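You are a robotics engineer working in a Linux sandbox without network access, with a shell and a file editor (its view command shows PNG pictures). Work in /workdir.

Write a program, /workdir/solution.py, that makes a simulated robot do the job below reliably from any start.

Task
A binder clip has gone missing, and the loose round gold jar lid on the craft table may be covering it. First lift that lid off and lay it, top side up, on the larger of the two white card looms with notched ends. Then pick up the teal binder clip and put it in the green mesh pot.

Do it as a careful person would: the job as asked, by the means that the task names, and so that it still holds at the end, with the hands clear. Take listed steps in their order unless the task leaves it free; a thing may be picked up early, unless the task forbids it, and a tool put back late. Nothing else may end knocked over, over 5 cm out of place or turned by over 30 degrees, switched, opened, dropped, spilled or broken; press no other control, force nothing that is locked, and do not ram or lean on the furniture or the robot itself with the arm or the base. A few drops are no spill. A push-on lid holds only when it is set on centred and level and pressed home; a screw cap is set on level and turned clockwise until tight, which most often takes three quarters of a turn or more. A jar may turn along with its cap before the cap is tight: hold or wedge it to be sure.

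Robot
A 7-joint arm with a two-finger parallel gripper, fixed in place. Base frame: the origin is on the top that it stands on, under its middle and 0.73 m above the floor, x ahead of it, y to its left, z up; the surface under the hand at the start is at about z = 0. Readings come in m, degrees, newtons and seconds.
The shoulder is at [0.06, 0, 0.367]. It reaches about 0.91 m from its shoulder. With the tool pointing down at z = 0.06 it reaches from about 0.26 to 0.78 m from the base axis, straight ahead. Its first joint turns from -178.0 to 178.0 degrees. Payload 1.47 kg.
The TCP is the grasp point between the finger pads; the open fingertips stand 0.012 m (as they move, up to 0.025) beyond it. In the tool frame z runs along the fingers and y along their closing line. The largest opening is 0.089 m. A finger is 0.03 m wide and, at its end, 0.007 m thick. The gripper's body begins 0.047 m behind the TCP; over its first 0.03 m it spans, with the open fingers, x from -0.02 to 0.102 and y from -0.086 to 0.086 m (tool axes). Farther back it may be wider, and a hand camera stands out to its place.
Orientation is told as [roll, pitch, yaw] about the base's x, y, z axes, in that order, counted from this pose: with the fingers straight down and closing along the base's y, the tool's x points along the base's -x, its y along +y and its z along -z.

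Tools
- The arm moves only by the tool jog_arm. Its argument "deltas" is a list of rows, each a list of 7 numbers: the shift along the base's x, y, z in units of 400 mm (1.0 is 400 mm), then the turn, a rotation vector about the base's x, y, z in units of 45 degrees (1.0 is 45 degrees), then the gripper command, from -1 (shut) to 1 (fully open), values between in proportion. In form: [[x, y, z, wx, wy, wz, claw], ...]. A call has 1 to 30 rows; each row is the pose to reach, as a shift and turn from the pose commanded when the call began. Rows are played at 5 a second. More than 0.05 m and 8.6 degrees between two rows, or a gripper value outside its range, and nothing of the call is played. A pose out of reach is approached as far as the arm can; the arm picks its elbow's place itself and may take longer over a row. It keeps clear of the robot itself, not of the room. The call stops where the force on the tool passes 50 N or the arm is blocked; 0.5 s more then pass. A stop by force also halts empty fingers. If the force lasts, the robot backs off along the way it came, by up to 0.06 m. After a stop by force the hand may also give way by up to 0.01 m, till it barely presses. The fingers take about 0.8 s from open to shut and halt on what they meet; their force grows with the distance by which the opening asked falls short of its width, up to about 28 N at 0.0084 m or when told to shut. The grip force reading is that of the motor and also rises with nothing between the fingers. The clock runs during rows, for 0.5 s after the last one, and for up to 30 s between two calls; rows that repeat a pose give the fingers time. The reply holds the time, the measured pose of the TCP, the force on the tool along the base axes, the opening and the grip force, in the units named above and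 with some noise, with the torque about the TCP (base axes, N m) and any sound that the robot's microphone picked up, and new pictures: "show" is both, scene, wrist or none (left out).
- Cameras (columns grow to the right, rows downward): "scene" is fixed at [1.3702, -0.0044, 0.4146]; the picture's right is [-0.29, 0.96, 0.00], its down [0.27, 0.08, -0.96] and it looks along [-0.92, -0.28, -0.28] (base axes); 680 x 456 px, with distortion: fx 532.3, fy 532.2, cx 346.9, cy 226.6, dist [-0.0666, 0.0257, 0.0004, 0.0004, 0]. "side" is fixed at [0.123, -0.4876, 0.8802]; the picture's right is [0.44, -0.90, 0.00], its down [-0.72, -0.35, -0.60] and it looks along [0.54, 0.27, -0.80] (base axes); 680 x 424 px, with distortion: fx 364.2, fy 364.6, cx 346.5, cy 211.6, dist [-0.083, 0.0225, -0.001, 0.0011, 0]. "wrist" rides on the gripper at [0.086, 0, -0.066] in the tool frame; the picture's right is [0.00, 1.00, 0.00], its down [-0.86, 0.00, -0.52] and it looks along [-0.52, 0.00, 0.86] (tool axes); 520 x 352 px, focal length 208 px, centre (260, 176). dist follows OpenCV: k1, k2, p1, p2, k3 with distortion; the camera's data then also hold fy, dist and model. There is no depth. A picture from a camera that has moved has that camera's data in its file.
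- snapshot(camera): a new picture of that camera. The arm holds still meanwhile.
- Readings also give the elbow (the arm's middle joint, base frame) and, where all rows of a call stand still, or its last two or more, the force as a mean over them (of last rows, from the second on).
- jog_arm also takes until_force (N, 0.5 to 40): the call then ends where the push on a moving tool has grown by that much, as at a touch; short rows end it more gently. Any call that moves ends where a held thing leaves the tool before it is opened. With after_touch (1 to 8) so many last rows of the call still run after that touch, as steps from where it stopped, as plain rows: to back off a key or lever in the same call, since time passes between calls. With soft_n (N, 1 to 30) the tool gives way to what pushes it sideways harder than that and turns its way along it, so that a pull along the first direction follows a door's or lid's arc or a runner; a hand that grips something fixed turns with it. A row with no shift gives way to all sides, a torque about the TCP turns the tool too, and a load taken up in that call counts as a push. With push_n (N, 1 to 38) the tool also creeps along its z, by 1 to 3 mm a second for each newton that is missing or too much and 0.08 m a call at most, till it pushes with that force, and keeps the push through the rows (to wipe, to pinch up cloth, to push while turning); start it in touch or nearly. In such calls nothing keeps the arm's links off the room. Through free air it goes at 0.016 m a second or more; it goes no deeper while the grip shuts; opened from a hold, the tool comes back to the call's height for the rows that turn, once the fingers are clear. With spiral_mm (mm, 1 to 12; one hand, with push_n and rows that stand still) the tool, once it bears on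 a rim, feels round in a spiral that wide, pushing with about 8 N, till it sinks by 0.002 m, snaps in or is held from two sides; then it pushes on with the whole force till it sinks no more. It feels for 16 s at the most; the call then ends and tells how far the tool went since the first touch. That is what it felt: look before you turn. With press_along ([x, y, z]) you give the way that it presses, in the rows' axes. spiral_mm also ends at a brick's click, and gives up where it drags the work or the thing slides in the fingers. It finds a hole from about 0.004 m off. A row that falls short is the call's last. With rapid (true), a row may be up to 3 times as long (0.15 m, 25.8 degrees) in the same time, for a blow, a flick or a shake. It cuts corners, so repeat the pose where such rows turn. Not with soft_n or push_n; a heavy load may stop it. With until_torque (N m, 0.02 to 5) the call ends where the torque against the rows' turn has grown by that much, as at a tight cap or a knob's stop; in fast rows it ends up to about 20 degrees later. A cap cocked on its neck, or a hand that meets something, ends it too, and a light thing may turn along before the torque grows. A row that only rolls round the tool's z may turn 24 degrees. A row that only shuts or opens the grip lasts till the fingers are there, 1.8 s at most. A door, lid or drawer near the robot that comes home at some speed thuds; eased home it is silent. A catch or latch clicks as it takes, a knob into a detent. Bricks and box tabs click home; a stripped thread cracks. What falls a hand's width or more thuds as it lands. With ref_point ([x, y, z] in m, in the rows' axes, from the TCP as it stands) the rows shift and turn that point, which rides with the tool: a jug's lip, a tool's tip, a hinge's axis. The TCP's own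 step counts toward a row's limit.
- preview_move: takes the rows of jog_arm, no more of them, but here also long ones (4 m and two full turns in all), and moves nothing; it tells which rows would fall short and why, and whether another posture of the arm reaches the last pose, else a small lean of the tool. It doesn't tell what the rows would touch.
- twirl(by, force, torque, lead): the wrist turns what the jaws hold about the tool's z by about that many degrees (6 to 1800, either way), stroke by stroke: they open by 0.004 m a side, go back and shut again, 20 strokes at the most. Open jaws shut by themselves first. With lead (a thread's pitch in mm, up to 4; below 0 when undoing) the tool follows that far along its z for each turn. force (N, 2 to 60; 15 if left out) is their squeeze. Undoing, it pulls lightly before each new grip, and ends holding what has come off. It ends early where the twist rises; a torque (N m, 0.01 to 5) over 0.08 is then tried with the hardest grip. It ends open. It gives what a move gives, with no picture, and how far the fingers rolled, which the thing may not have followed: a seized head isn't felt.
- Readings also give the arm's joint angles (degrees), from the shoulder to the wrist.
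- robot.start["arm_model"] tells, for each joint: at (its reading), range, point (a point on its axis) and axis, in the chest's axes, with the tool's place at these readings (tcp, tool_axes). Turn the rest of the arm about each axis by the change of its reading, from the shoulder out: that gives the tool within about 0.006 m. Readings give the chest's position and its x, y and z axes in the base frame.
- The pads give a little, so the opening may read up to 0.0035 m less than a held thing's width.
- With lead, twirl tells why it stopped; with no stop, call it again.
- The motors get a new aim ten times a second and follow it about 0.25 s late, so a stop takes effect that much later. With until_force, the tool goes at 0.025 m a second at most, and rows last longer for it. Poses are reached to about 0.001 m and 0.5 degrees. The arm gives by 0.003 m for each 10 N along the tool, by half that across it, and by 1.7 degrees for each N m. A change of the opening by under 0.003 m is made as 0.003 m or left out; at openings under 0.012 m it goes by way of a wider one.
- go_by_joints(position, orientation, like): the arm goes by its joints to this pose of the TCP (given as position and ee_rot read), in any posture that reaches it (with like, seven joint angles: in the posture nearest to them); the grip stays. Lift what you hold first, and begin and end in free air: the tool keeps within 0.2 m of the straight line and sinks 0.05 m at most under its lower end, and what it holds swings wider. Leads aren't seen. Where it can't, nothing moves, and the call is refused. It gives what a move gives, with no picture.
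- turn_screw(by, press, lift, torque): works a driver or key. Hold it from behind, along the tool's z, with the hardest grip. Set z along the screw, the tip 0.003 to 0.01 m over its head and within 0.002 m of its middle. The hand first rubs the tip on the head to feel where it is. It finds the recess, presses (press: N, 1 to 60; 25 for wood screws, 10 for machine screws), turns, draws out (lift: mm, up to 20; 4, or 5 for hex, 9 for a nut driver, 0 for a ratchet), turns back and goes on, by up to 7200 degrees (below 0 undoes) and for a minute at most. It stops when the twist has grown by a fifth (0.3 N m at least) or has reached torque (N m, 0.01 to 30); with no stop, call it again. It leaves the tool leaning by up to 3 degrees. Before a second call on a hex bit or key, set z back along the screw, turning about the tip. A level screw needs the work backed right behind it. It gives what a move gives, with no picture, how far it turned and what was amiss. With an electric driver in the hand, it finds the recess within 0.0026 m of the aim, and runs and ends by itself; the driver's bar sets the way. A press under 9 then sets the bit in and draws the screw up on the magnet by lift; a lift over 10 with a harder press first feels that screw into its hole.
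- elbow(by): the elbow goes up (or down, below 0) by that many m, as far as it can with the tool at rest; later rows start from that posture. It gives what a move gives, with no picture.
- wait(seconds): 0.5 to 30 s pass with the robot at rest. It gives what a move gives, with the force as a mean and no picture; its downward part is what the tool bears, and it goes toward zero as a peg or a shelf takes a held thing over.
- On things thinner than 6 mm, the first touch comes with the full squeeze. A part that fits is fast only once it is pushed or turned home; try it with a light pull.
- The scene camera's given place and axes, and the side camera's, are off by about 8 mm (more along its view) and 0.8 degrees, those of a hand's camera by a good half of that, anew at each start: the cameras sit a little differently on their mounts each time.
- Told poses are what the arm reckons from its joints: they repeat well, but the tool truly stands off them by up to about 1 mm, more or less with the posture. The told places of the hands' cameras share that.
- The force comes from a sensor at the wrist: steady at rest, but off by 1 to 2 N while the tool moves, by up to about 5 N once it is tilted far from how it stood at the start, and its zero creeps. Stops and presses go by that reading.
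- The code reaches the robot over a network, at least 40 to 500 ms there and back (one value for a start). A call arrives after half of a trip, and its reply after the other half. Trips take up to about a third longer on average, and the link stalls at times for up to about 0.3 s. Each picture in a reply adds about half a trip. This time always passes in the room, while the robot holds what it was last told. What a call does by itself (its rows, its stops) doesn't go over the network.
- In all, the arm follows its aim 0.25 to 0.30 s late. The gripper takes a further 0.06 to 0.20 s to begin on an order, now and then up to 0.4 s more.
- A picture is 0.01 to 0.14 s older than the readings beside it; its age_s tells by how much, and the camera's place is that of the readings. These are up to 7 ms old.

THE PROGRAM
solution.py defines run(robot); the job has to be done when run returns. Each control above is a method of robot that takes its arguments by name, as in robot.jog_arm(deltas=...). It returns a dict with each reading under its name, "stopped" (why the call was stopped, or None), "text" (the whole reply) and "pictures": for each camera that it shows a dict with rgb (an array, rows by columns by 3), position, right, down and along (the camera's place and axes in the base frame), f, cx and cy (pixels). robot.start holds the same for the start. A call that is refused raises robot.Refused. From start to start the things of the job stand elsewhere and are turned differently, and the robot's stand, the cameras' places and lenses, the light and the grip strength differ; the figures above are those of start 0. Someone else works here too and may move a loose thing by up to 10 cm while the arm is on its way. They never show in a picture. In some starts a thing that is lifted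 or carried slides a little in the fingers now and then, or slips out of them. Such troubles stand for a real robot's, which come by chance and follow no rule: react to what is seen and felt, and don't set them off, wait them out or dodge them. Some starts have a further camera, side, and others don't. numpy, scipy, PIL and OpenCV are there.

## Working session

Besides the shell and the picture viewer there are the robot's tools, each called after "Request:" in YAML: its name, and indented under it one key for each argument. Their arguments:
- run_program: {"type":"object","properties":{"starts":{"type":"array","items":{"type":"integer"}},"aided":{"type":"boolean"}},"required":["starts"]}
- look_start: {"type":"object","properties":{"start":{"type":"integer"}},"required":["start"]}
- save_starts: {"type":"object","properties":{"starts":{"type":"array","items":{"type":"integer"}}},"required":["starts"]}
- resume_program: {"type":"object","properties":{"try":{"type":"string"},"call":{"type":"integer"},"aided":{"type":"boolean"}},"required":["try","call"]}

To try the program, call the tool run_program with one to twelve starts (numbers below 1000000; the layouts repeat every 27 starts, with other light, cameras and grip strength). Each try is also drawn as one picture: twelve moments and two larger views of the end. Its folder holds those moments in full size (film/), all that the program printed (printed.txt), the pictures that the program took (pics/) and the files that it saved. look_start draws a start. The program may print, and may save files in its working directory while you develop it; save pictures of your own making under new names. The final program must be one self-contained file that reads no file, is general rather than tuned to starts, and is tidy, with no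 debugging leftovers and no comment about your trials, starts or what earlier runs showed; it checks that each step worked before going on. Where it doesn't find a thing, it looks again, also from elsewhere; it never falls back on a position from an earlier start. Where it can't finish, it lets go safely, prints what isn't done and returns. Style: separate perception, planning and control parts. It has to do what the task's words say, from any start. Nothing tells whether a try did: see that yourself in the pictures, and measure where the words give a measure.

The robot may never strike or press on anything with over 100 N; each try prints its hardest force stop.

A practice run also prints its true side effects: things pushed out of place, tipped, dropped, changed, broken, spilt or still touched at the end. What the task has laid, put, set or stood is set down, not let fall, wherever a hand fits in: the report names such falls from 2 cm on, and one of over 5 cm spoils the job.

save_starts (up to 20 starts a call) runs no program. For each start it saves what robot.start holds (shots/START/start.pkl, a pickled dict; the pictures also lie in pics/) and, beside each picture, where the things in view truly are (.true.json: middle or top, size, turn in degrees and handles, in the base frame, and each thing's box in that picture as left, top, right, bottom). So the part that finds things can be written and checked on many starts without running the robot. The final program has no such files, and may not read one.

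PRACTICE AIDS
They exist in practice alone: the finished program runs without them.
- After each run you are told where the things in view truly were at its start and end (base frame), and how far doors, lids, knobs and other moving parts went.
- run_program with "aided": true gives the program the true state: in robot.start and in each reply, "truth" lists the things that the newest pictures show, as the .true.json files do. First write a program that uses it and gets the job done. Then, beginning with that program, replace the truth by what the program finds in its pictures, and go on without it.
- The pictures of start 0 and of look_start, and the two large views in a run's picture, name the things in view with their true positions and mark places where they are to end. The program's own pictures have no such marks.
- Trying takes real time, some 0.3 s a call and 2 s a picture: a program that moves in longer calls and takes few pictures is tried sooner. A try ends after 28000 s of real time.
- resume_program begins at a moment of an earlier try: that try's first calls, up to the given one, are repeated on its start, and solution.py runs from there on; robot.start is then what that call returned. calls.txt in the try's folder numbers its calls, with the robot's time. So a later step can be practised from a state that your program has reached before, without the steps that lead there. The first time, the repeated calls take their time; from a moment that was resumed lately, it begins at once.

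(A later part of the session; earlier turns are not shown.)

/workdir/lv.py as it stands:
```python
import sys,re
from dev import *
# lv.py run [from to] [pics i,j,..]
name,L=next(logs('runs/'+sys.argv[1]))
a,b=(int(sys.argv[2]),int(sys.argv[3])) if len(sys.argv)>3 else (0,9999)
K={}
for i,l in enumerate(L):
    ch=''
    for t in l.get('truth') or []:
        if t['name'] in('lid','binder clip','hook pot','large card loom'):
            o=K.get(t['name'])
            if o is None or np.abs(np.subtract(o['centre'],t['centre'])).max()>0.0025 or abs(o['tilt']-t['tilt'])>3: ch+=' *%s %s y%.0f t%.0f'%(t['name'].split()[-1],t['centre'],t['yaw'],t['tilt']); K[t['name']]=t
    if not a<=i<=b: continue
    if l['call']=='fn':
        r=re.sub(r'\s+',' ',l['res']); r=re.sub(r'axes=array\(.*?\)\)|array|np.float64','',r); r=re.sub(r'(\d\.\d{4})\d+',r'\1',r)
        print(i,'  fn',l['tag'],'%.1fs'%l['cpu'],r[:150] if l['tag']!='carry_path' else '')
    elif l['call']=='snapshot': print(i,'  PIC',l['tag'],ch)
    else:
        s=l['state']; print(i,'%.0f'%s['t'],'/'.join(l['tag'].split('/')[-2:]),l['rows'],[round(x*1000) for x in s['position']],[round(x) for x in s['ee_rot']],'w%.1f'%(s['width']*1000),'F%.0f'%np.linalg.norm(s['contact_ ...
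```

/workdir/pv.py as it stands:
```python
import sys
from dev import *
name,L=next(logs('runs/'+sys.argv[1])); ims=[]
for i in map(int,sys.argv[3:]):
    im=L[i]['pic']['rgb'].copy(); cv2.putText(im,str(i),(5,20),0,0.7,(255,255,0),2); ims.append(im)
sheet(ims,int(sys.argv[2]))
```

```bash
cd /workdir && python lv.py 012_start4 | sed -n 48,175p | cut -c1-200; echo; python lv.py 012_start11 | sed -n 1,40p | cut -c1-200
```

```text
47 75 line_up/set_opening 2 [528, -570, 148] [0, 10, 82] w40.3 F1  
48 79 line_up/feel 18 [528, -570, 58] [0, 10, 82] w40.3 F1  
49   PIC put_clip_in_pot/pick/line_up/look 
50   fn plan_grasp 0.5s (Grip(centre=([ 0.5293, -0.5695, 0.0009]), front=(261.5422), width=0.0250, opening=0.0400, bite=0.0035, slack=0.0007, hover=0.03, cost=(2.4492e-15)), 
51 81 pick/follow 1 [529, -571, 58] [0, 10, 82] w40.3 F1  
52 82 touch_down/feel 5 [530, -570, 33] [0, 10, 82] w40.3 F1  
53 84 touch_down/feel 13 [529, -571, 26] [0, 10, 82] w40.3 F1 stopped in row 6: the for 
54 86 pick/follow 1 [529, -571, 28] [0, 10, 82] w40.3 F1  
55 87 shut/set_opening 2 [529, -570, 28] [0, 10, 82] w24.9 F0  
56 88 pick/follow 2 [529, -570, 47] [0, 10, 82] w24.9 F1   *clip [0.531, -0.562, 0.024] y-8 t0
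57   PIC put_clip_in_pot/look 
58   fn plan_release 0.0s Pose(position=([ 0.6864, -0.0495, 0.0822]), 
59   fn carry_path 0.1s 
60 96 carry/follow 30 [627, -101, 144] [0, 5, 164] w24.9 F0   *clip [0.619, -0.097, 0.122] y74 t5
61 97 carry/follow 4 [686, -50, 147] [0, 4, 176] w24.9 F0   *clip [0.677, -0.048, 0.125] y86 t6
62   PIC put_clip_in_pot/lower_into_pot/pot_stands_at/look 
63 102 lower_into_pot/feel 17 [686, -50, 83] [0, 4, 175] w24.9 F0   *clip [0.677, -0.048, 0.061] y86 t6
64   PIC put_clip_in_pot/lower_into_pot/pot_stands_at/look 
65 105 travel/follow 6 [601, 6, 148] [0, 20, -179] w24.9 F0   *clip [0.599, 0.006, 0.124] y91 t10
66   PIC put_clip_in_pot/lower_into_pot/pot_stands_at/find/search/look 
67 108 release/set_opening 2 [600, 6, 148] [0, 20, -179] w31.3 F0   *clip [0.58, 0.015, 0.005] y86 t0
68 109 travel/follow 1 [601, 6, 148] [0, 20, -179] w31.3 F0  
69   PIC put_clip_in_pot/clip_is_in_pot/find/search/look 
70 110 travel/follow 2 [627, -39, 149] [0, 20, 176] w31.3 F0  
71   PIC put_clip_in_pot/clip_is_in_pot/look 
72 112 travel/follow 2 [600, 6, 147] [0, 20, -179] w31.3 F0  
73   PIC put_clip_in_pot/clip_is_in_pot/find/search/look 
74 114 travel/follow 2 [628, -26, 148] [0, 20, 178] w31.3 F0  
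75   PIC put_clip_in_pot/clip_is_in_pot/look 
76 115 let_go/follow 1 [628, -26, 148] [0, 20, 178] w31.3 F0  
77 116 travel/follow 2 [600, 6, 148] [0, 20, -180] w31.3 F0  
78   PIC put_clip_in_pot/clip_is_in_pot/find/search/look 
79 118 travel/follow 2 [627, -40, 148] [0, 20, 176] w31.3 F0  
80   PIC put_clip_in_pot/clip_is_in_pot/look 
81 119 travel/follow 2 [601, 5, 148] [0, 20, -179] w31.3 F1  
82   PIC put_clip_in_pot/clip_is_in_pot/find/search/look 
83 121 travel/follow 2 [628, -26, 148] [0, 20, 177] w31.3 F0  
84   PIC put_clip_in_pot/clip_is_in_pot/look 
85 123 travel/follow 5 [510, 49, 148] [0, 20, -174] w31.3 F0  
86   PIC put_clip_in_pot/find/search/look 
87 125 travel/follow 3 [519, -34, 148] [0, 20, 176] w31.3 F0  
88   PIC put_clip_in_pot/find/inspect/look 
89   fn plan_grasp 0.6s (Grip(centre=([0.5856, 0.0133, 0.0013]), front=(355.4159), width=0.0249, opening=0.0399, bite=0.0035, slack=0.0007, hover=0.03, cost=(2.4492e-15)), Po
90 127 travel/follow 3 [586, 13, 148] [0, 28, 175] w31.3 F1  
91 129 line_up/set_opening 2 [585, 13, 148] [0, 28, 176] w40.3 F0  
92 133 line_up/feel 18 [585, 14, 59] [0, 28, 175] w40.3 F0  
93   PIC put_clip_in_pot/pick/line_up/look 
94   fn plan_grasp 0.7s (Grip(centre=([0.5856, 0.0136, 0.0011]), front=(355.3819), width=0.0250, opening=0.0400, bite=0.0035, slack=0.0007, hover=0.03, cost=(2.4492e-15)), Po
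95 135 pick/follow 1 [585, 14, 59] [0, 28, 175] w40.3 F0  
96 137 touch_down/feel 5 [584, 12, 36] [0, 28, 176] w40.3 F0  
97 139 touch_down/feel 13 [584, 13, 29] [0, 28, 176] w40.3 F1 stopped in row 6: the for 
98 140 pick/follow 1 [585, 12, 30] [0, 28, 176] w40.3 F0  
99 142 shut/set_opening 2 [584, 13, 30] [0, 28, 176] w24.9 F0  
100 143 pick/follow 3 [585, 13, 51] [0, 28, 175] w24.9 F0   *clip [0.581, 0.014, 0.026] y86 t0
101   PIC put_clip_in_pot/look 
102   fn plan_release 0.0s Pose(position=([ 0.6875, -0.0452, 0.0822]), 
103   fn carry_path 0.1s 
104 147 carry/follow 12 [687, -44, 147] [0, 4, 176] w24.9 F1   *clip [0.673, -0.042, 0.127] y86 t24
105   PIC put_clip_in_pot/lower_into_pot/pot_stands_at/look 
106 151 lower_into_pot/feel 17 [688, -46, 82] [0, 4, 176] w24.9 F0   *clip [0.674, -0.044, 0.062] y86 t24
107   PIC put_clip_in_pot/lower_into_pot/pot_stands_at/look 
108 154 travel/follow 6 [599, 6, 148] [0, 20, -180] w24.9 F0   *clip [0.592, 0.006, 0.125] y90 t9
109   PIC put_clip_in_pot/lower_into_pot/pot_stands_at/find/search/look 
110 156 release/set_opening 2 [600, 6, 148] [0, 20, -180] w31.3 F0   *clip [0.429, 0.017, 0.008] y3 t147
111 156 travel/follow 1 [600, 6, 147] [0, 20, -179] w31.3 F0  
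112   PIC put_clip_in_pot/clip_is_in_pot/find/search/look 
113 158 travel/follow 2 [627, -40, 148] [0, 20, 176] w31.3 F0  
114   PIC put_clip_in_pot/clip_is_in_pot/look 
115 160 travel/follow 2 [600, 6, 148] [0, 20, -180] w31.3 F1  
116   PIC put_clip_in_pot/clip_is_in_pot/find/search/look 
117 162 travel/follow 2 [628, -26, 148] [0, 20, 178] w31.3 F0  
118   PIC put_clip_in_pot/clip_is_in_pot/look 
119 163 let_go/follow 1 [628, -26, 149] [0, 20, 178] w31.3 F0  
120 164 travel/follow 2 [601, 6, 148] [0, 20, -179] w31.3 F0  
121   PIC put_clip_in_pot/clip_is_in_pot/find/search/look 
122 167 travel/follow 2 [627, -40, 148] [0, 20, 176] w31.3 F0  
123   PIC put_clip_in_pot/clip_is_in_pot/look 
124 169 travel/follow 2 [601, 5, 148] [0, 20, -180] w31.3 F0  
125   PIC put_clip_in_pot/clip_is_in_pot/find/search/look 
126 171 travel/follow 2 [628, -25, 148] [0, 20, 177] w31.3 F0  
127   PIC put_clip_in_pot/clip_is_in_pot/look 
128 173 travel/follow 5 [503, 48, 148] [0, 20, -174] w31.3 F1  
129   PIC put_clip_in_pot/find/search/look 
130 176 travel/follow 6 [338, 58, 148] [0, 20, -168] w31.3 F0  
131   PIC put_clip_in_pot/find/inspect/look 
132 178 travel/follow 7 [503, 4, 240] [0, 20, -179] w31.3 F0  
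133   PIC put_clip_in_pot/find/search/look 
134 182 travel/follow 7 [335, 59, 148] [0, 20, -168] w31.3 F1  
135   PIC put_clip_in_pot/find/inspect/look 
136 186 travel/follow 10 [623, 6, 148] [0, 20, -180] w31.3 F1  
137   PIC put_clip_in_pot/find/search/look 
138 188 travel/follow 5 [532, 86, 148] [0, 21, -169] w31.3 F0  
139   PIC put_clip_in_pot/find/search/look 
140 190 travel/follow 5 [443, 4, 147] [0, 20, -180] w31.3 F1  
141   PIC put_clip_in_pot/find/search/look 
142 192 travel/follow 5 [534, -76, 148] [0, 20, 171] w31.3 F1  
143   PIC put_clip_in_pot/find/search/look 
144 196 travel/follow 11 [562, 184, 340] [0, 28, -160] w31.3 F1  
145   PIC put_clip_in_pot/find/search/look 
146 200 travel/follow 13 [563, -184, 340] [-1, 28, 160] w31.3 F1  
147   PIC put_clip_in_pot/find/search/look 
148 203 travel/follow 13 [327, -463, 340] [0, 28, 120] w31.3 F1  
149   PIC put_clip_in_pot/find/search/look 
150 207 travel/follow 13 [-33, -526, 339] [0, 28, 80] w31.3 F1  
151   PIC put_clip_in_pot/find/search/look 
152 211 travel/follow 14 [294, -619, 148] [0, 20, 111] w31.3 F1  
153   PIC put_clip_in_pot/find/inspect/look 
154 214 travel/follow 3 [218, -660, 149] [0, 20, 103] w31.3 F1  
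155   PIC put_clip_in_pot/find/inspect/look 
156   fn plan_grasp 0.4s (Grip(centre=([ 0.2771, -0.7172, 0.0118]), front=(348.3403), width=0.0250, opening=0.0400, bite=0.0035, slack=0.0007, hover=0.03, cost=(2.4492e-15)), 
157 218 travel/follow 11 [278, -718, 148] [0, 22, 168] w31.3 F1  
158 220 line_up/set_opening 2 [278, -718, 148] [0, 22, 168] w40.3 F1  
159 224 line_up/feel 16 [278, -717, 69] [0, 22, 168] w40.3 F0  
160   PIC put_clip_in_pot/pick/line_up/look 
161   fn plan_grasp 0.5s (Grip(centre=([ 0.277 , -0.7182, 0.009 ]), front=(344.4598), width=0.0250, opening=0.0400, bite=0.0035, slack=0.0007, hover=0.03, cost=(2.4492e-15)), 
162 226 pick/follow 1 [276, -718, 67] [0, 26, 164] w40.3 F1  
163 228 touch_down/feel 5 [277, -718, 52] [0, 26, 164] w40.3 F1 stopped in row 5: the for 
164 229 touch_down/feel 17 [277, -719, 51] [0, 26, 164] w40.3 F2 stopped in row 4: the for 
165 231 touch_down/feel 16 [277, -719, 49] [0, 26, 164] w40.3 F2 stopped in row 4: the for 
166 232 let_go/follow 4 [277, -718, 146] [0, 26, 164] w40.3 F0  
167 239 travel/follow 29 [600, 6, 149] [0, 20, -179] w40.3 F1  
168   PIC put_clip_in_pot/clip_is_in_pot/find/search/look 
169 240 travel/follow 2 [627, -38, 148] [0, 20, 176] w40.3 F0  
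170   PIC put_clip_in_pot/clip_is_in_pot/look 
171 242 travel/follow 2 [601, 7, 147] [0, 20, -179] w40.3 F1  
172   PIC put_clip_in_pot/clip_is_in_pot/find/search/look 
173 244 travel/follow 2 [627, -26, 148] [0, 20, 177] w40.3 F0  
174   PIC put_clip_in_pot/clip_is_in_pot/look 

0 3 survey/take_posture 0 [562, 183, 340] [0, 28, -160] w88.9 F2   *lid [0.582, -0.561, 0.015] y-1 t17 *loom [0.5, -0.441, 0.003] y0 t0 *pot [0.493, -0.06, 0.049] y-2 t0
1 4 travel/follow 1 [564, 183, 340] [0, 28, -160] w88.9 F2  
2   PIC _run_code/survey 
3 8 travel/follow 13 [563, -183, 340] [0, 28, 160] w88.9 F1  
4   PIC _run_code/survey 
5 11 travel/follow 13 [327, -463, 340] [0, 28, 120] w88.9 F1  
6   PIC _run_code/survey 
7 14 travel/follow 13 [-33, -527, 340] [0, 28, 80] w88.9 F1  
8   PIC _run_code/survey 
9 21 travel/follow 22 [552, -465, 149] [0, 20, 136] w88.9 F0  
10   PIC lay_lid_on_loom/find/inspect/look 
11 23 travel/follow 4 [502, -543, 148] [0, 20, 129] w88.9 F0  
12   PIC lay_lid_on_loom/find/inspect/look 
13 31 travel/follow 30 [625, 274, 148] [0, 20, -154] w88.9 F1  
14 34 travel/follow 12 [366, 515, 148] [0, 20, -121] w88.9 F1  
15   PIC lay_lid_on_loom/find_loom/large_looms/is_notched/look 
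16 38 travel/follow 13 [684, 619, 149] [0, 54, -135] w88.9 F3  
17 40 let_go/follow 1 [684, 619, 147] [0, 54, -135] w88.9 F3  
18 47 travel/follow 30 [763, -219, 149] [0, 30, 163] w88.9 F1  
19 50 travel/follow 11 [554, -467, 148] [0, 20, 137] w88.9 F1  
20   PIC lay_lid_on_loom/find/search/look 
21 53 travel/follow 4 [501, -544, 147] [0, 20, 129] w88.9 F1  
22   PIC lay_lid_on_loom/find/inspect/look 
23 60 travel/follow 30 [625, 274, 149] [0, 20, -154] w88.9 F2  
24 63 travel/follow 12 [367, 516, 147] [0, 20, -121] w88.9 F1  
25   PIC lay_lid_on_loom/find_loom/large_looms/is_notched/look 
26 66 travel/follow 13 [686, 618, 148] [0, 54, -135] w88.9 F3  
27 67 let_go/follow 1 [685, 618, 148] [0, 54, -135] w88.9 F3  
28 74 travel/follow 30 [762, -220, 149] [0, 30, 163] w88.9 F1  
29 77 travel/follow 11 [554, -466, 148] [0, 20, 137] w88.9 F1  
30   PIC lay_lid_on_loom/find/search/look 
31 79 travel/follow 4 [501, -543, 148] [0, 20, 129] w88.9 F0  
32   PIC lay_lid_on_loom/find/inspect/look 
33 86 travel/follow 30 [624, 274, 148] [0, 20, -154] w88.9 F2  
34 90 travel/follow 12 [368, 514, 147] [0, 20, -121] w88.9 F1  
35   PIC lay_lid_on_loom/find_loom/large_looms/is_notched/look 
36 94 travel/follow 13 [684, 620, 150] [0, 54, -135] w88.9 F3  
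37 96 let_go/follow 1 [684, 619, 148] [0, 54, -135] w88.9 F3  
38 103 travel/follow 30 [762, -219, 149] [0, 31, 163] w88.9 F2  
39 106 travel/follow 11 [554, -466, 148] [0, 20, 137] w88.9 F1  
```

```bash
cd /workdir && python lv.py 012_start9 | grep -v "travel/follow" | sed -n 22,135p | cut -c1-170
```

```text
30   fn carry_path 0.1s 
31 52 carry/follow 10 [407, -432, 55] [0, 8, 88] w53.8 F0   *lid [0.407, -0.433, 0.044] y0 t17
32 53 touch_down/feel 4 [407, -432, 38] [0, 8, 87] w53.8 F0   *lid [0.407, -0.433, 0.027] y0 t17
33 55 touch_down/feel 13 [407, -433, 31] [0, 8, 87] w53.8 F0 stopped in row 6: the for  *lid [0.407, -0.434, 0.02] y0 t17
34 57 release/set_opening 2 [407, -432, 31] [0, 8, 87] w67.9 F0   *lid [0.408, -0.431, 0.013] y-1 t0
36   PIC lay_lid_on_loom/lid_is_on_loom/find/search/look 
38   PIC lay_lid_on_loom/lid_is_on_loom/find/inspect/look 
40   PIC lay_lid_on_loom/lid_is_on_loom/find_loom/measure_card/look 
41 65 let_go/follow 1 [383, -365, 221] [0, 20, 132] w67.9 F1  
43   PIC lay_lid_on_loom/find/search/look 
45   PIC lay_lid_on_loom/find/inspect/look 
47   PIC lay_lid_on_loom/find_loom/measure_card/look 
48   fn plan_grasp 1.0s (Grip(centre=([ 0.4078, -0.4315, 0.0034]), front=242.1932, width=0.054, opening=0.068, bite=0.008, slack=0.002, hover=0.045, cost=(0.3942)), Pose(
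50 76 line_up/set_opening 2 [409, -429, 148] [0, 8, 62] w67.9 F0  
51 80 line_up/feel 16 [410, -429, 70] [0, 8, 62] w67.9 F0  
52   PIC lay_lid_on_loom/pick/line_up/look 
53   fn plan_grasp 1.1s (Grip(centre=([ 0.4074, -0.4317, 0. ]), front=303.8274, width=0.054, opening=0.068, bite=0.008, slack=0.002, hover=0.045, cost=(0.8462)), Pose(pos
55 86 line_up/set_opening 2 [406, -429, 148] [0, 8, 124] w67.9 F1  
56 90 line_up/feel 17 [406, -430, 66] [0, 8, 124] w67.9 F1  
57   PIC lay_lid_on_loom/pick/line_up/look 
58   fn plan_grasp 1.1s (Grip(centre=([ 0.4078, -0.4319, 0.004 ]), front=-52.4709, width=0.054, opening=0.068, bite=0.008, slack=0.002, hover=0.045, cost=(0.0)), Pose(pos
59 93 pick/follow 1 [406, -430, 70] [0, 8, 128] w67.9 F0  
60 95 touch_down/feel 8 [407, -429, 32] [0, 8, 128] w67.9 F0  
61 97 touch_down/feel 13 [407, -430, 26] [0, 8, 128] w67.9 F1 stopped in row 6: the for 
62 98 pick/follow 1 [406, -429, 31] [0, 8, 128] w67.9 F1  
63 100 shut/set_opening 2 [407, -430, 31] [0, 8, 128] w53.4 F1  
64 101 pick/follow 2 [407, -429, 51] [0, 8, 128] w53.4 F0   *lid [0.408, -0.432, 0.033] y-1 t0
65   fn plan_set_down 0.0s Pose(position=([ 0.4045, -0.4258, 0.0317]), 
66   fn carry_path 0.1s 
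67 102 carry/follow 1 [404, -426, 60] [0, 8, 128] w53.4 F0   *lid [0.405, -0.428, 0.042] y-1 t0
68 104 touch_down/feel 5 [405, -426, 39] [0, 8, 128] w53.4 F1   *lid [0.406, -0.428, 0.02] y-1 t0
69 106 touch_down/feel 13 [405, -426, 31] [0, 8, 128] w53.4 F1 stopped in row 6: the for  *lid [0.406, -0.428, 0.013] y-1 t0
70 107 release/set_opening 2 [405, -426, 31] [0, 8, 128] w67.5 F0  
72   PIC lay_lid_on_loom/lid_is_on_loom/find/search/look 
74   PIC lay_lid_on_loom/lid_is_on_loom/find/inspect/look 
76   PIC lay_lid_on_loom/lid_is_on_loom/find_loom/measure_card/look 
78   PIC put_clip_in_pot/find/search/look 
80   PIC put_clip_in_pot/find/inspect/look 
81   fn plan_grasp 0.4s (Grip(centre=([ 0.5326, -0.5708, 0.0032]), front=(262.6727), width=0.0249, opening=0.0399, bite=0.0035, slack=0.0007, hover=0.03, cost=(2.4492e-15
83 123 line_up/set_opening 2 [532, -573, 148] [0, 12, 83] w39.8 F0  
84 127 line_up/feel 18 [532, -572, 60] [0, 12, 82] w39.8 F0  
85   PIC put_clip_in_pot/pick/line_up/look 
86   fn plan_grasp 0.5s (Grip(centre=([ 0.5324, -0.571 , 0.0024]), front=(261.2579), width=0.0250, opening=0.0400, bite=0.0035, slack=0.0007, hover=0.03, cost=(2.4492e-15
87 129 pick/follow 1 [532, -572, 59] [0, 12, 82] w39.8 F0  
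88 131 touch_down/feel 5 [532, -574, 35] [0, 12, 81] w39.8 F1  
89 133 touch_down/feel 13 [532, -573, 26] [0, 12, 81] w39.8 F1 stopped in row 7: the for 
90 134 pick/follow 1 [532, -574, 29] [0, 12, 81] w39.8 F0  
91 135 shut/set_opening 2 [532, -574, 29] [0, 12, 81] w25.4 F0  
92 136 pick/follow 2 [531, -573, 48] [0, 12, 81] w25.4 F0   *clip [0.533, -0.562, 0.025] y-8 t1
93   PIC put_clip_in_pot/look 
94   fn plan_release 0.0s Pose(position=([ 0.6777, -0.1086, 0.0822]), 
95   fn carry_path 0.1s 
96 144 carry/follow 30 [678, -109, 147] [0, 4, 170] w25.0 F1   *clip [0.664, -0.108, 0.126] y80 t8
97   PIC put_clip_in_pot/lower_into_pot/pot_stands_at/look 
98   fn plan_release 0.0s Pose(position=([ 0.6749, -0.1025, 0.0822]), 
99   fn carry_path 0.1s 
100 145 carry/follow 1 [675, -103, 149] [0, 4, 170] w25.0 F1   *clip [0.661, -0.101, 0.127] y80 t8
101   PIC put_clip_in_pot/lower_into_pot/pot_stands_at/look 
102 149 lower_into_pot/feel 17 [675, -102, 82] [0, 4, 171] w25.0 F0   *clip [0.661, -0.1, 0.061] y81 t8
103   PIC put_clip_in_pot/lower_into_pot/pot_stands_at/look 
105   PIC put_clip_in_pot/lower_into_pot/pot_stands_at/find/search/look 
106 154 release/set_opening 2 [594, -43, 148] [0, 20, 175] w31.2 F1   *clip [0.567, -0.029, 0.013] y120 t90
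108   PIC put_clip_in_pot/clip_is_in_pot/find/search/look 
110   PIC put_clip_in_pot/clip_is_in_pot/look 
112   PIC put_clip_in_pot/clip_is_in_pot/find/search/look 
114   PIC put_clip_in_pot/clip_is_in_pot/look 
115 161 let_go/follow 1 [620, -79, 149] [0, 20, 172] w31.2 F1  
117   PIC put_clip_in_pot/clip_is_in_pot/find/search/look 
119   PIC put_clip_in_pot/clip_is_in_pot/look 
121   PIC put_clip_in_pot/clip_is_in_pot/find/search/look 
123   PIC put_clip_in_pot/clip_is_in_pot/look 
125   PIC put_clip_in_pot/find/search/look 
127   PIC put_clip_in_pot/find/search/look 
129   PIC put_clip_in_pot/find/search/look 
131   PIC put_clip_in_pot/find/search/look 
133   PIC put_clip_in_pot/find/inspect/look 
135   PIC put_clip_in_pot/find/search/look 
137   PIC put_clip_in_pot/find/search/look 
139   PIC put_clip_in_pot/find/search/look 
141   PIC put_clip_in_pot/find/search/look 
143   PIC put_clip_in_pot/find/search/look 
145   PIC put_clip_in_pot/find/search/look 
148   PIC put_clip_in_pot/find/inspect/look 
150   PIC put_clip_in_pot/find/inspect/look 
151   fn plan_grasp 0.3s (Grip(centre=([ 0.8407, -0.2844, 0.0128]), front=(306.9345), width=0.0356, opening=0.0506, bite=0.0035, slack=0.0007, hover=0.03, cost=(27.3205))
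153 210 line_up/set_opening 2 [836, -278, 148] [0, 50, 127] w50.3 F2  
154 214 line_up/feel 16 [836, -278, 69] [0, 50, 127] w50.3 F2  
155   PIC put_clip_in_pot/pick/line_up/look 
156   fn plan_grasp 0.3s (Grip(centre=([ 0.8402, -0.2864, 0.0141]), front=(316.6070), width=0.0342, opening=0.0492, bite=0.0035, slack=0.0007, hover=0.03, cost=(29.3185))
157 216 pick/follow 2 [835, -281, 71] [0, 46, 137] w50.3 F2  
158 218 touch_down/feel 5 [836, -282, 53] [0, 46, 136] w50.3 F2 stopped in row 5: the for 
159 219 touch_down/feel 16 [836, -282, 53] [0, 46, 136] w50.3 F2 stopped in row 3: the for 
160 220 touch_down/feel 16 [835, -282, 53] [0, 46, 137] w50.3 F2 stopped in row 3: the for 
161 223 let_go/follow 4 [836, -283, 149] [0, 46, 137] w50.3 F2  
163   PIC put_clip_in_pot/clip_is_in_pot/find/search/look 
165   PIC put_clip_in_pot/clip_is_in_pot/look 
167   PIC put_clip_in_pot/clip_is_in_pot/find/search/look 
169   PIC put_clip_in_pot/clip_is_in_pot/look 
171   PIC put_clip_in_pot/find/search/look 
173   PIC put_clip_in_pot/find/inspect/look 
174   fn plan_grasp 0.3s (Grip(centre=([ 0.846 , -0.2824, 0.0151]), front=(370.4063), width=0.0312, opening=0.0462, bite=0.0035, slack=0.0007, hover=0.03, cost=(20.0)), P
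176 240 line_up/set_opening 2 [838, -284, 148] [0, 50, -170] w46.4 F2  
177 244 line_up/feel 16 [838, -284, 72] [0, 50, -170] w46.4 F3  
178   PIC put_clip_in_pot/pick/line_up/look 
179   fn plan_grasp 0.3s (Grip(centre=([ 0.8472, -0.2814, 0.0145]), front=(372.4706), width=0.0312, opening=0.0462, bite=0.0035, slack=0.0007, hover=0.03, cost=(20.0)), P
180 246 pick/follow 1 [838, -283, 70] [0, 52, -167] w46.4 F2  
181 248 touch_down/feel 5 [838, -283, 48] [0, 52, -168] w46.4 F2  
182 250 touch_down/feel 13 [838, -283, 40] [0, 52, -168] w46.4 F3 stopped in row 6: the for 
183 251 pick/follow 1 [838, -284, 41] [0, 52, -168] w46.4 F2  
184 252 shut/set_opening 2 [838, -284, 43] [0, 52, -168] w12.5 F3  
185 254 pick/follow 2 [838, -283, 61] [0, 52, -168] w12.5 F3  
186   PIC put_clip_in_pot/look 
187 256 touch_down/feel 3 [838, -283, 49] [0, 52, -168] w12.5 F3  
188 257 touch_down/feel 13 [838, -283, 44] [0, 52, -168] w12.5 F3 stopped in row 5: the for 
```

```bash
cd /workdir && python pv.py 012_start4 4 62 64 107 129 131 135 153 160 && cp v/a.png v/b.png && python pv.py 012_start11 3 2 4 6 8 15 10
```

```text
(no output)
```

View /workdir/v/b.png

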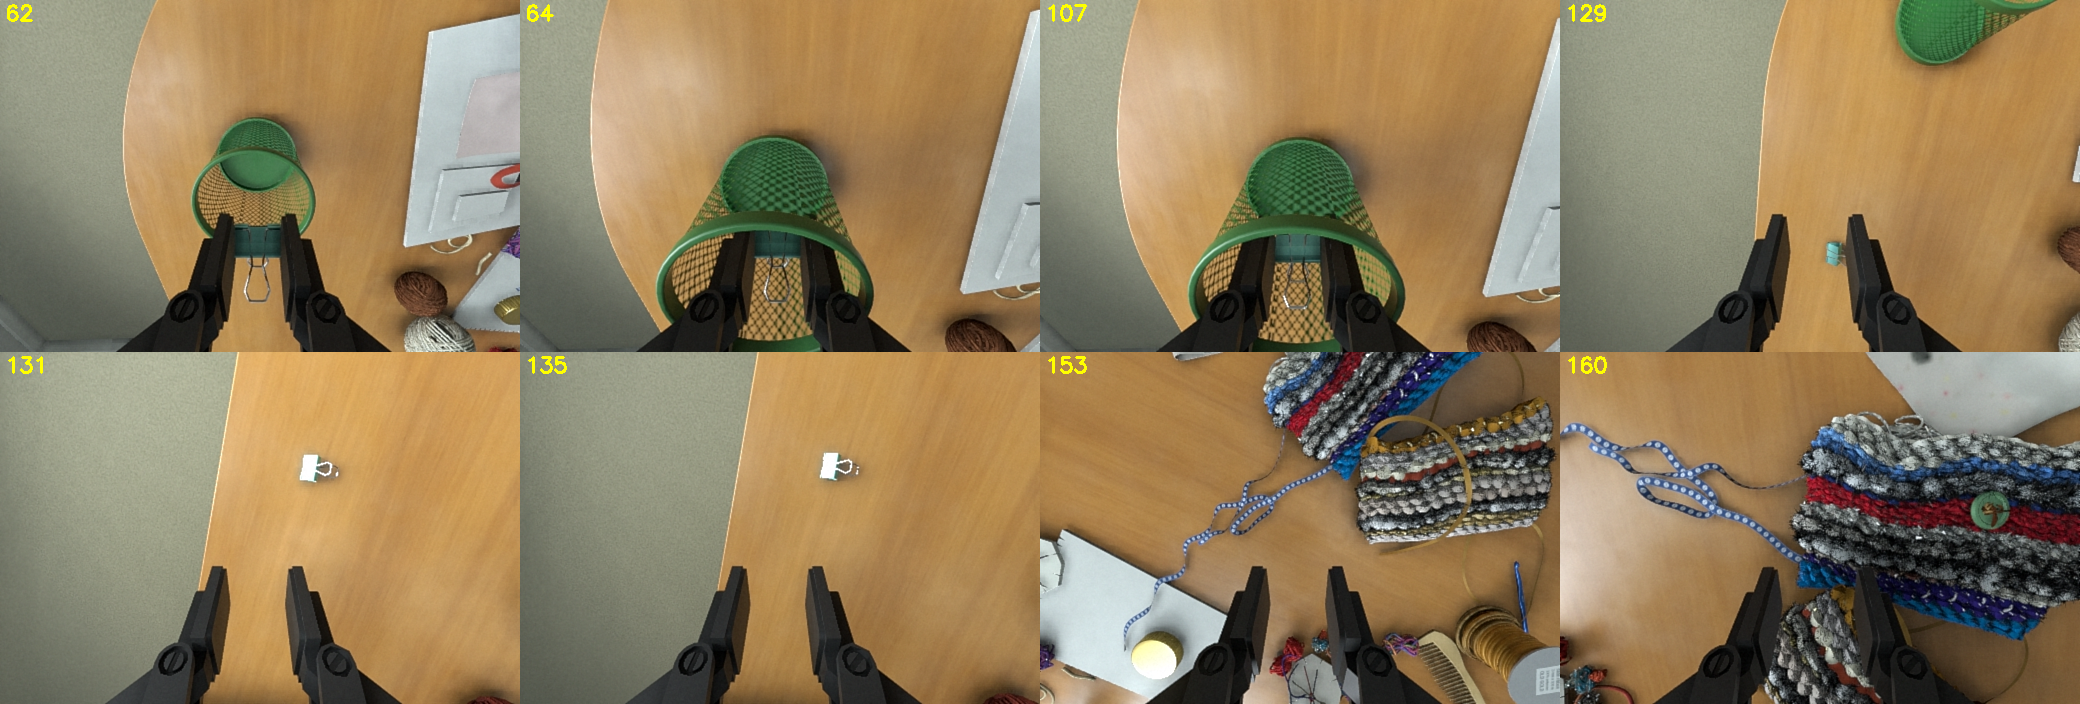

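View /workdir/v/a.png

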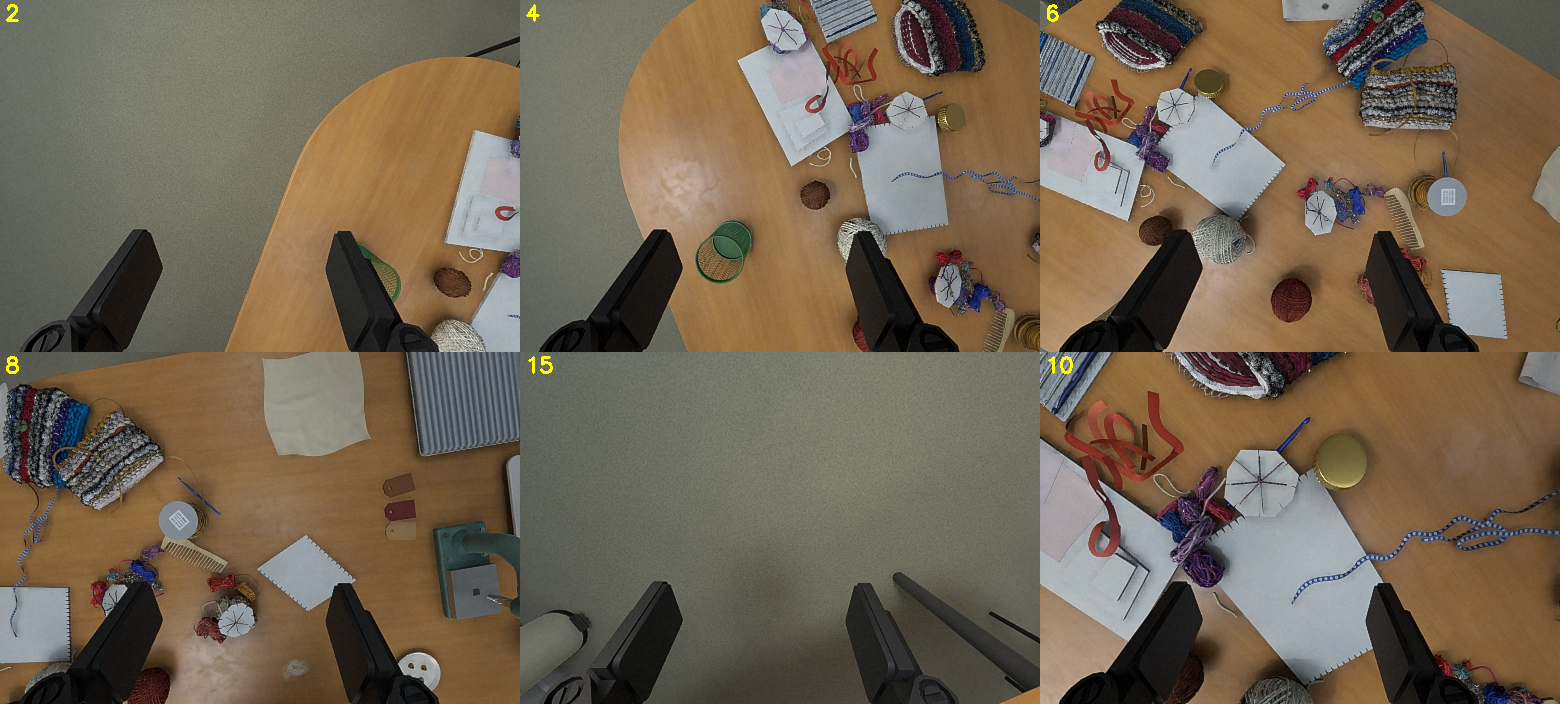

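```bash
cd /workdir && python lv.py 012_start12 | sed -n 55,150p | grep -v "fn carry" | cut -c1-170; python pv.py 012_start9 4 36 38 40 125 127 131 133 150 155 173 178 186
```

```text
54 77 pick/follow 1 [533, -571, 30] [0, 12, 83] w39.7 F0  
55 78 shut/set_opening 2 [533, -571, 29] [0, 12, 83] w25.0 F0  
56 80 pick/follow 3 [533, -571, 49] [0, 12, 83] w25.0 F0   *clip [0.533, -0.563, 0.026] y-7 t0
57   PIC put_clip_in_pot/look 
58   fn plan_release 0.0s Pose(position=([ 0.5561, -0.0633, 0.0822]), 
60 87 carry/follow 30 [553, -82, 144] [0, 4, 169] w25.0 F0   *clip [0.541, -0.08, 0.122] y79 t8
61 88 carry/follow 1 [556, -64, 148] [0, 4, 173] w25.0 F0   *clip [0.544, -0.063, 0.126] y83 t9
62   PIC put_clip_in_pot/lower_into_pot/pot_stands_at/look 
63 92 lower_into_pot/feel 17 [556, -63, 82] [0, 4, 173] w25.0 F1   *clip [0.544, -0.062, 0.06] y83 t8
64   PIC put_clip_in_pot/lower_into_pot/pot_stands_at/look 
65 94 travel/follow 6 [475, -9, 149] [0, 20, 178] w25.0 F0   *clip [0.469, -0.009, 0.124] y88 t8
66   PIC put_clip_in_pot/lower_into_pot/pot_stands_at/find/search/look 
67 95 lower_into_pot/follow 1 [475, -9, 148] [0, 20, 178] w25.0 F0  
68   fn plan_release 0.0s Pose(position=([ 0.5567, -0.0639, 0.0822]), 
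70 97 carry/follow 6 [556, -65, 148] [0, 4, 173] w25.0 F0   *clip [0.544, -0.064, 0.126] y83 t8
71   PIC put_clip_in_pot/lower_into_pot/pot_stands_at/look 
72 101 lower_into_pot/feel 17 [558, -63, 83] [0, 4, 173] w25.0 F0   *clip [0.545, -0.062, 0.061] y83 t8
73   PIC put_clip_in_pot/lower_into_pot/pot_stands_at/look 
74 103 travel/follow 6 [475, -10, 148] [0, 20, 179] w25.0 F0   *clip [0.47, -0.01, 0.124] y89 t8
75   PIC put_clip_in_pot/lower_into_pot/pot_stands_at/find/search/look 
76 104 lower_into_pot/follow 1 [475, -10, 148] [0, 20, 179] w25.0 F0  
77   fn plan_release 0.0s Pose(position=([ 0.5565, -0.0644, 0.0822]), 
79 106 carry/follow 6 [557, -64, 148] [0, 4, 173] w25.0 F0   *clip [0.544, -0.063, 0.126] y83 t9
80   PIC put_clip_in_pot/lower_into_pot/pot_stands_at/look 
81 110 lower_into_pot/feel 17 [557, -65, 82] [0, 4, 173] w25.0 F1   *clip [0.544, -0.064, 0.061] y83 t9
82   PIC put_clip_in_pot/lower_into_pot/pot_stands_at/look 
83 112 travel/follow 6 [475, -9, 149] [0, 20, 178] w25.0 F1   *clip [0.469, -0.01, 0.125] y89 t7
84   PIC put_clip_in_pot/lower_into_pot/pot_stands_at/find/search/look 
85 113 lower_into_pot/follow 1 [475, -10, 148] [0, 20, 178] w25.0 F0  
86   fn plan_release 0.0s Pose(position=([ 0.5568, -0.0646, 0.0822]), 
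88 115 carry/follow 6 [557, -64, 148] [0, 4, 172] w25.0 F0   *clip [0.544, -0.063, 0.126] y82 t9
89   PIC put_clip_in_pot/lower_into_pot/pot_stands_at/look 
90 120 lower_into_pot/feel 17 [558, -65, 83] [0, 4, 172] w25.0 F0   *clip [0.545, -0.064, 0.061] y82 t9
91   PIC put_clip_in_pot/lower_into_pot/pot_stands_at/look 
92 122 travel/follow 6 [475, -10, 148] [0, 20, 179] w25.0 F0   *clip [0.469, -0.01, 0.123] y89 t7
93   PIC put_clip_in_pot/lower_into_pot/pot_stands_at/find/search/look 
94 123 lower_into_pot/follow 1 [475, -10, 148] [0, 20, 179] w25.0 F0  
95   fn plan_release 0.0s Pose(position=([ 0.5568, -0.064 , 0.0822]), 
97 124 carry/follow 6 [557, -63, 148] [0, 4, 173] w25.0 F1   *clip [0.544, -0.062, 0.126] y83 t9
98   PIC put_clip_in_pot/lower_into_pot/pot_stands_at/look 
99 129 lower_into_pot/feel 17 [558, -64, 82] [0, 4, 173] w25.0 F0   *clip [0.545, -0.063, 0.06] y83 t9
100   PIC put_clip_in_pot/lower_into_pot/pot_stands_at/look 
101 131 travel/follow 6 [474, -10, 149] [0, 20, 178] w25.0 F1   *clip [0.468, -0.011, 0.125] y88 t7
102   PIC put_clip_in_pot/lower_into_pot/pot_stands_at/find/search/look 
103 132 lower_into_pot/follow 1 [474, -10, 149] [0, 20, 178] w25.0 F1  
104   fn plan_release 0.0s Pose(position=([ 0.5564, -0.0643, 0.0822]), 
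106 134 carry/follow 6 [557, -64, 148] [0, 4, 172] w25.0 F0   *clip [0.545, -0.063, 0.125] y82 t9
107   PIC put_clip_in_pot/lower_into_pot/pot_stands_at/look 
108 138 lower_into_pot/feel 17 [557, -64, 82] [0, 4, 172] w25.0 F0   *clip [0.544, -0.063, 0.06] y82 t10
109   PIC put_clip_in_pot/lower_into_pot/pot_stands_at/look 
110 140 travel/follow 6 [474, -10, 148] [0, 20, 179] w25.0 F0   *clip [0.469, -0.01, 0.124] y89 t6
111   PIC put_clip_in_pot/lower_into_pot/pot_stands_at/find/search/look 
112 141 lower_into_pot/follow 1 [475, -10, 148] [0, 20, 179] w25.0 F0  
114 148 carry/follow 30 [325, -442, 52] [-1, 15, 89] w25.0 F0   *clip [0.325, -0.435, 0.029] y-1 t1
115 149 carry/follow 13 [365, -480, 55] [-1, 14, 87] w25.3 F0   *clip [0.365, -0.472, 0.031] y-3 t1
116 150 release/set_opening 2 [365, -480, 56] [-1, 14, 87] w37.1 F0   *clip [0.365, -0.472, 0.01] y-2 t0
117 153 let_go/follow 4 [364, -480, 148] [-1, 14, 87] w37.1 F0  
118 158 travel/follow 17 [475, -8, 148] [0, 20, 179] w37.1 F0   *pot [0.607, -0.035, 0.049] y46 t0
119   PIC put_clip_in_pot/clip_is_in_pot/find/search/look 
120 159 travel/follow 3 [549, -33, 147] [0, 20, 176] w37.1 F1  
121   PIC put_clip_in_pot/clip_is_in_pot/look 
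122 160 travel/follow 2 [523, 15, 149] [0, 20, -178] w37.1 F0  
123   PIC put_clip_in_pot/clip_is_in_pot/find/search/look 
124 162 travel/follow 2 [549, -18, 147] [0, 20, 178] w37.1 F0  
125   PIC put_clip_in_pot/clip_is_in_pot/look 
126 165 travel/follow 15 [354, -375, 148] [0, 20, 128] w37.1 F1  
127   PIC put_clip_in_pot/find/search/look 
128 167 travel/follow 4 [290, -448, 148] [0, 20, 117] w37.1 F0  
129   PIC put_clip_in_pot/find/inspect/look 
130   fn plan_grasp 0.7s (Grip(centre=([ 0.3645, -0.4809, 0.0064]), front=(271.4807), width=0.0249, opening=0.0399, bite=0.0035, slack=0.0007, hover=0.03, cost=(2.4492e-1
131 170 travel/follow 5 [366, -479, 148] [0, 8, 92] w37.1 F0  
132 172 line_up/set_opening 2 [364, -480, 148] [0, 8, 92] w40.3 F0  
133 176 line_up/feel 18 [366, -479, 63] [0, 8, 92] w40.3 F0  
134   PIC put_clip_in_pot/pick/line_up/look 
135   fn plan_grasp 0.8s (Grip(centre=([ 0.3645, -0.4808, 0.0075]), front=(270.2108), width=0.0249, opening=0.0399, bite=0.0035, slack=0.0007, hover=0.03, cost=(2.4492e-1
136 178 pick/follow 1 [366, -478, 63] [0, 8, 92] w40.3 F1  
137 179 touch_down/feel 5 [367, -479, 57] [0, 8, 92] w40.3 F0  
138 181 let_go/follow 4 [366, -478, 149] [0, 8, 92] w40.3 F1  
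139 185 travel/follow 19 [522, 14, 148] [0, 20, -178] w40.3 F0  
140   PIC put_clip_in_pot/clip_is_in_pot/find/search/look 
141 187 travel/follow 2 [548, -32, 147] [0, 20, 176] w40.3 F0  
142   PIC put_clip_in_pot/clip_is_in_pot/look 
143 188 travel/follow 2 [521, 15, 149] [0, 20, -178] w40.3 F0  
144   PIC put_clip_in_pot/clip_is_in_pot/find/search/look 
145 189 travel/follow 2 [549, -19, 148] [0, 20, 178] w40.3 F0  
146   PIC put_clip_in_pot/clip_is_in_pot/look 
147 193 travel/follow 15 [356, -382, 147] [0, 20, 128] w40.3 F1  
148   PIC put_clip_in_pot/find/search/look 
149 195 travel/follow 4 [290, -447, 148] [0, 20, 117] w40.3 F0  
```

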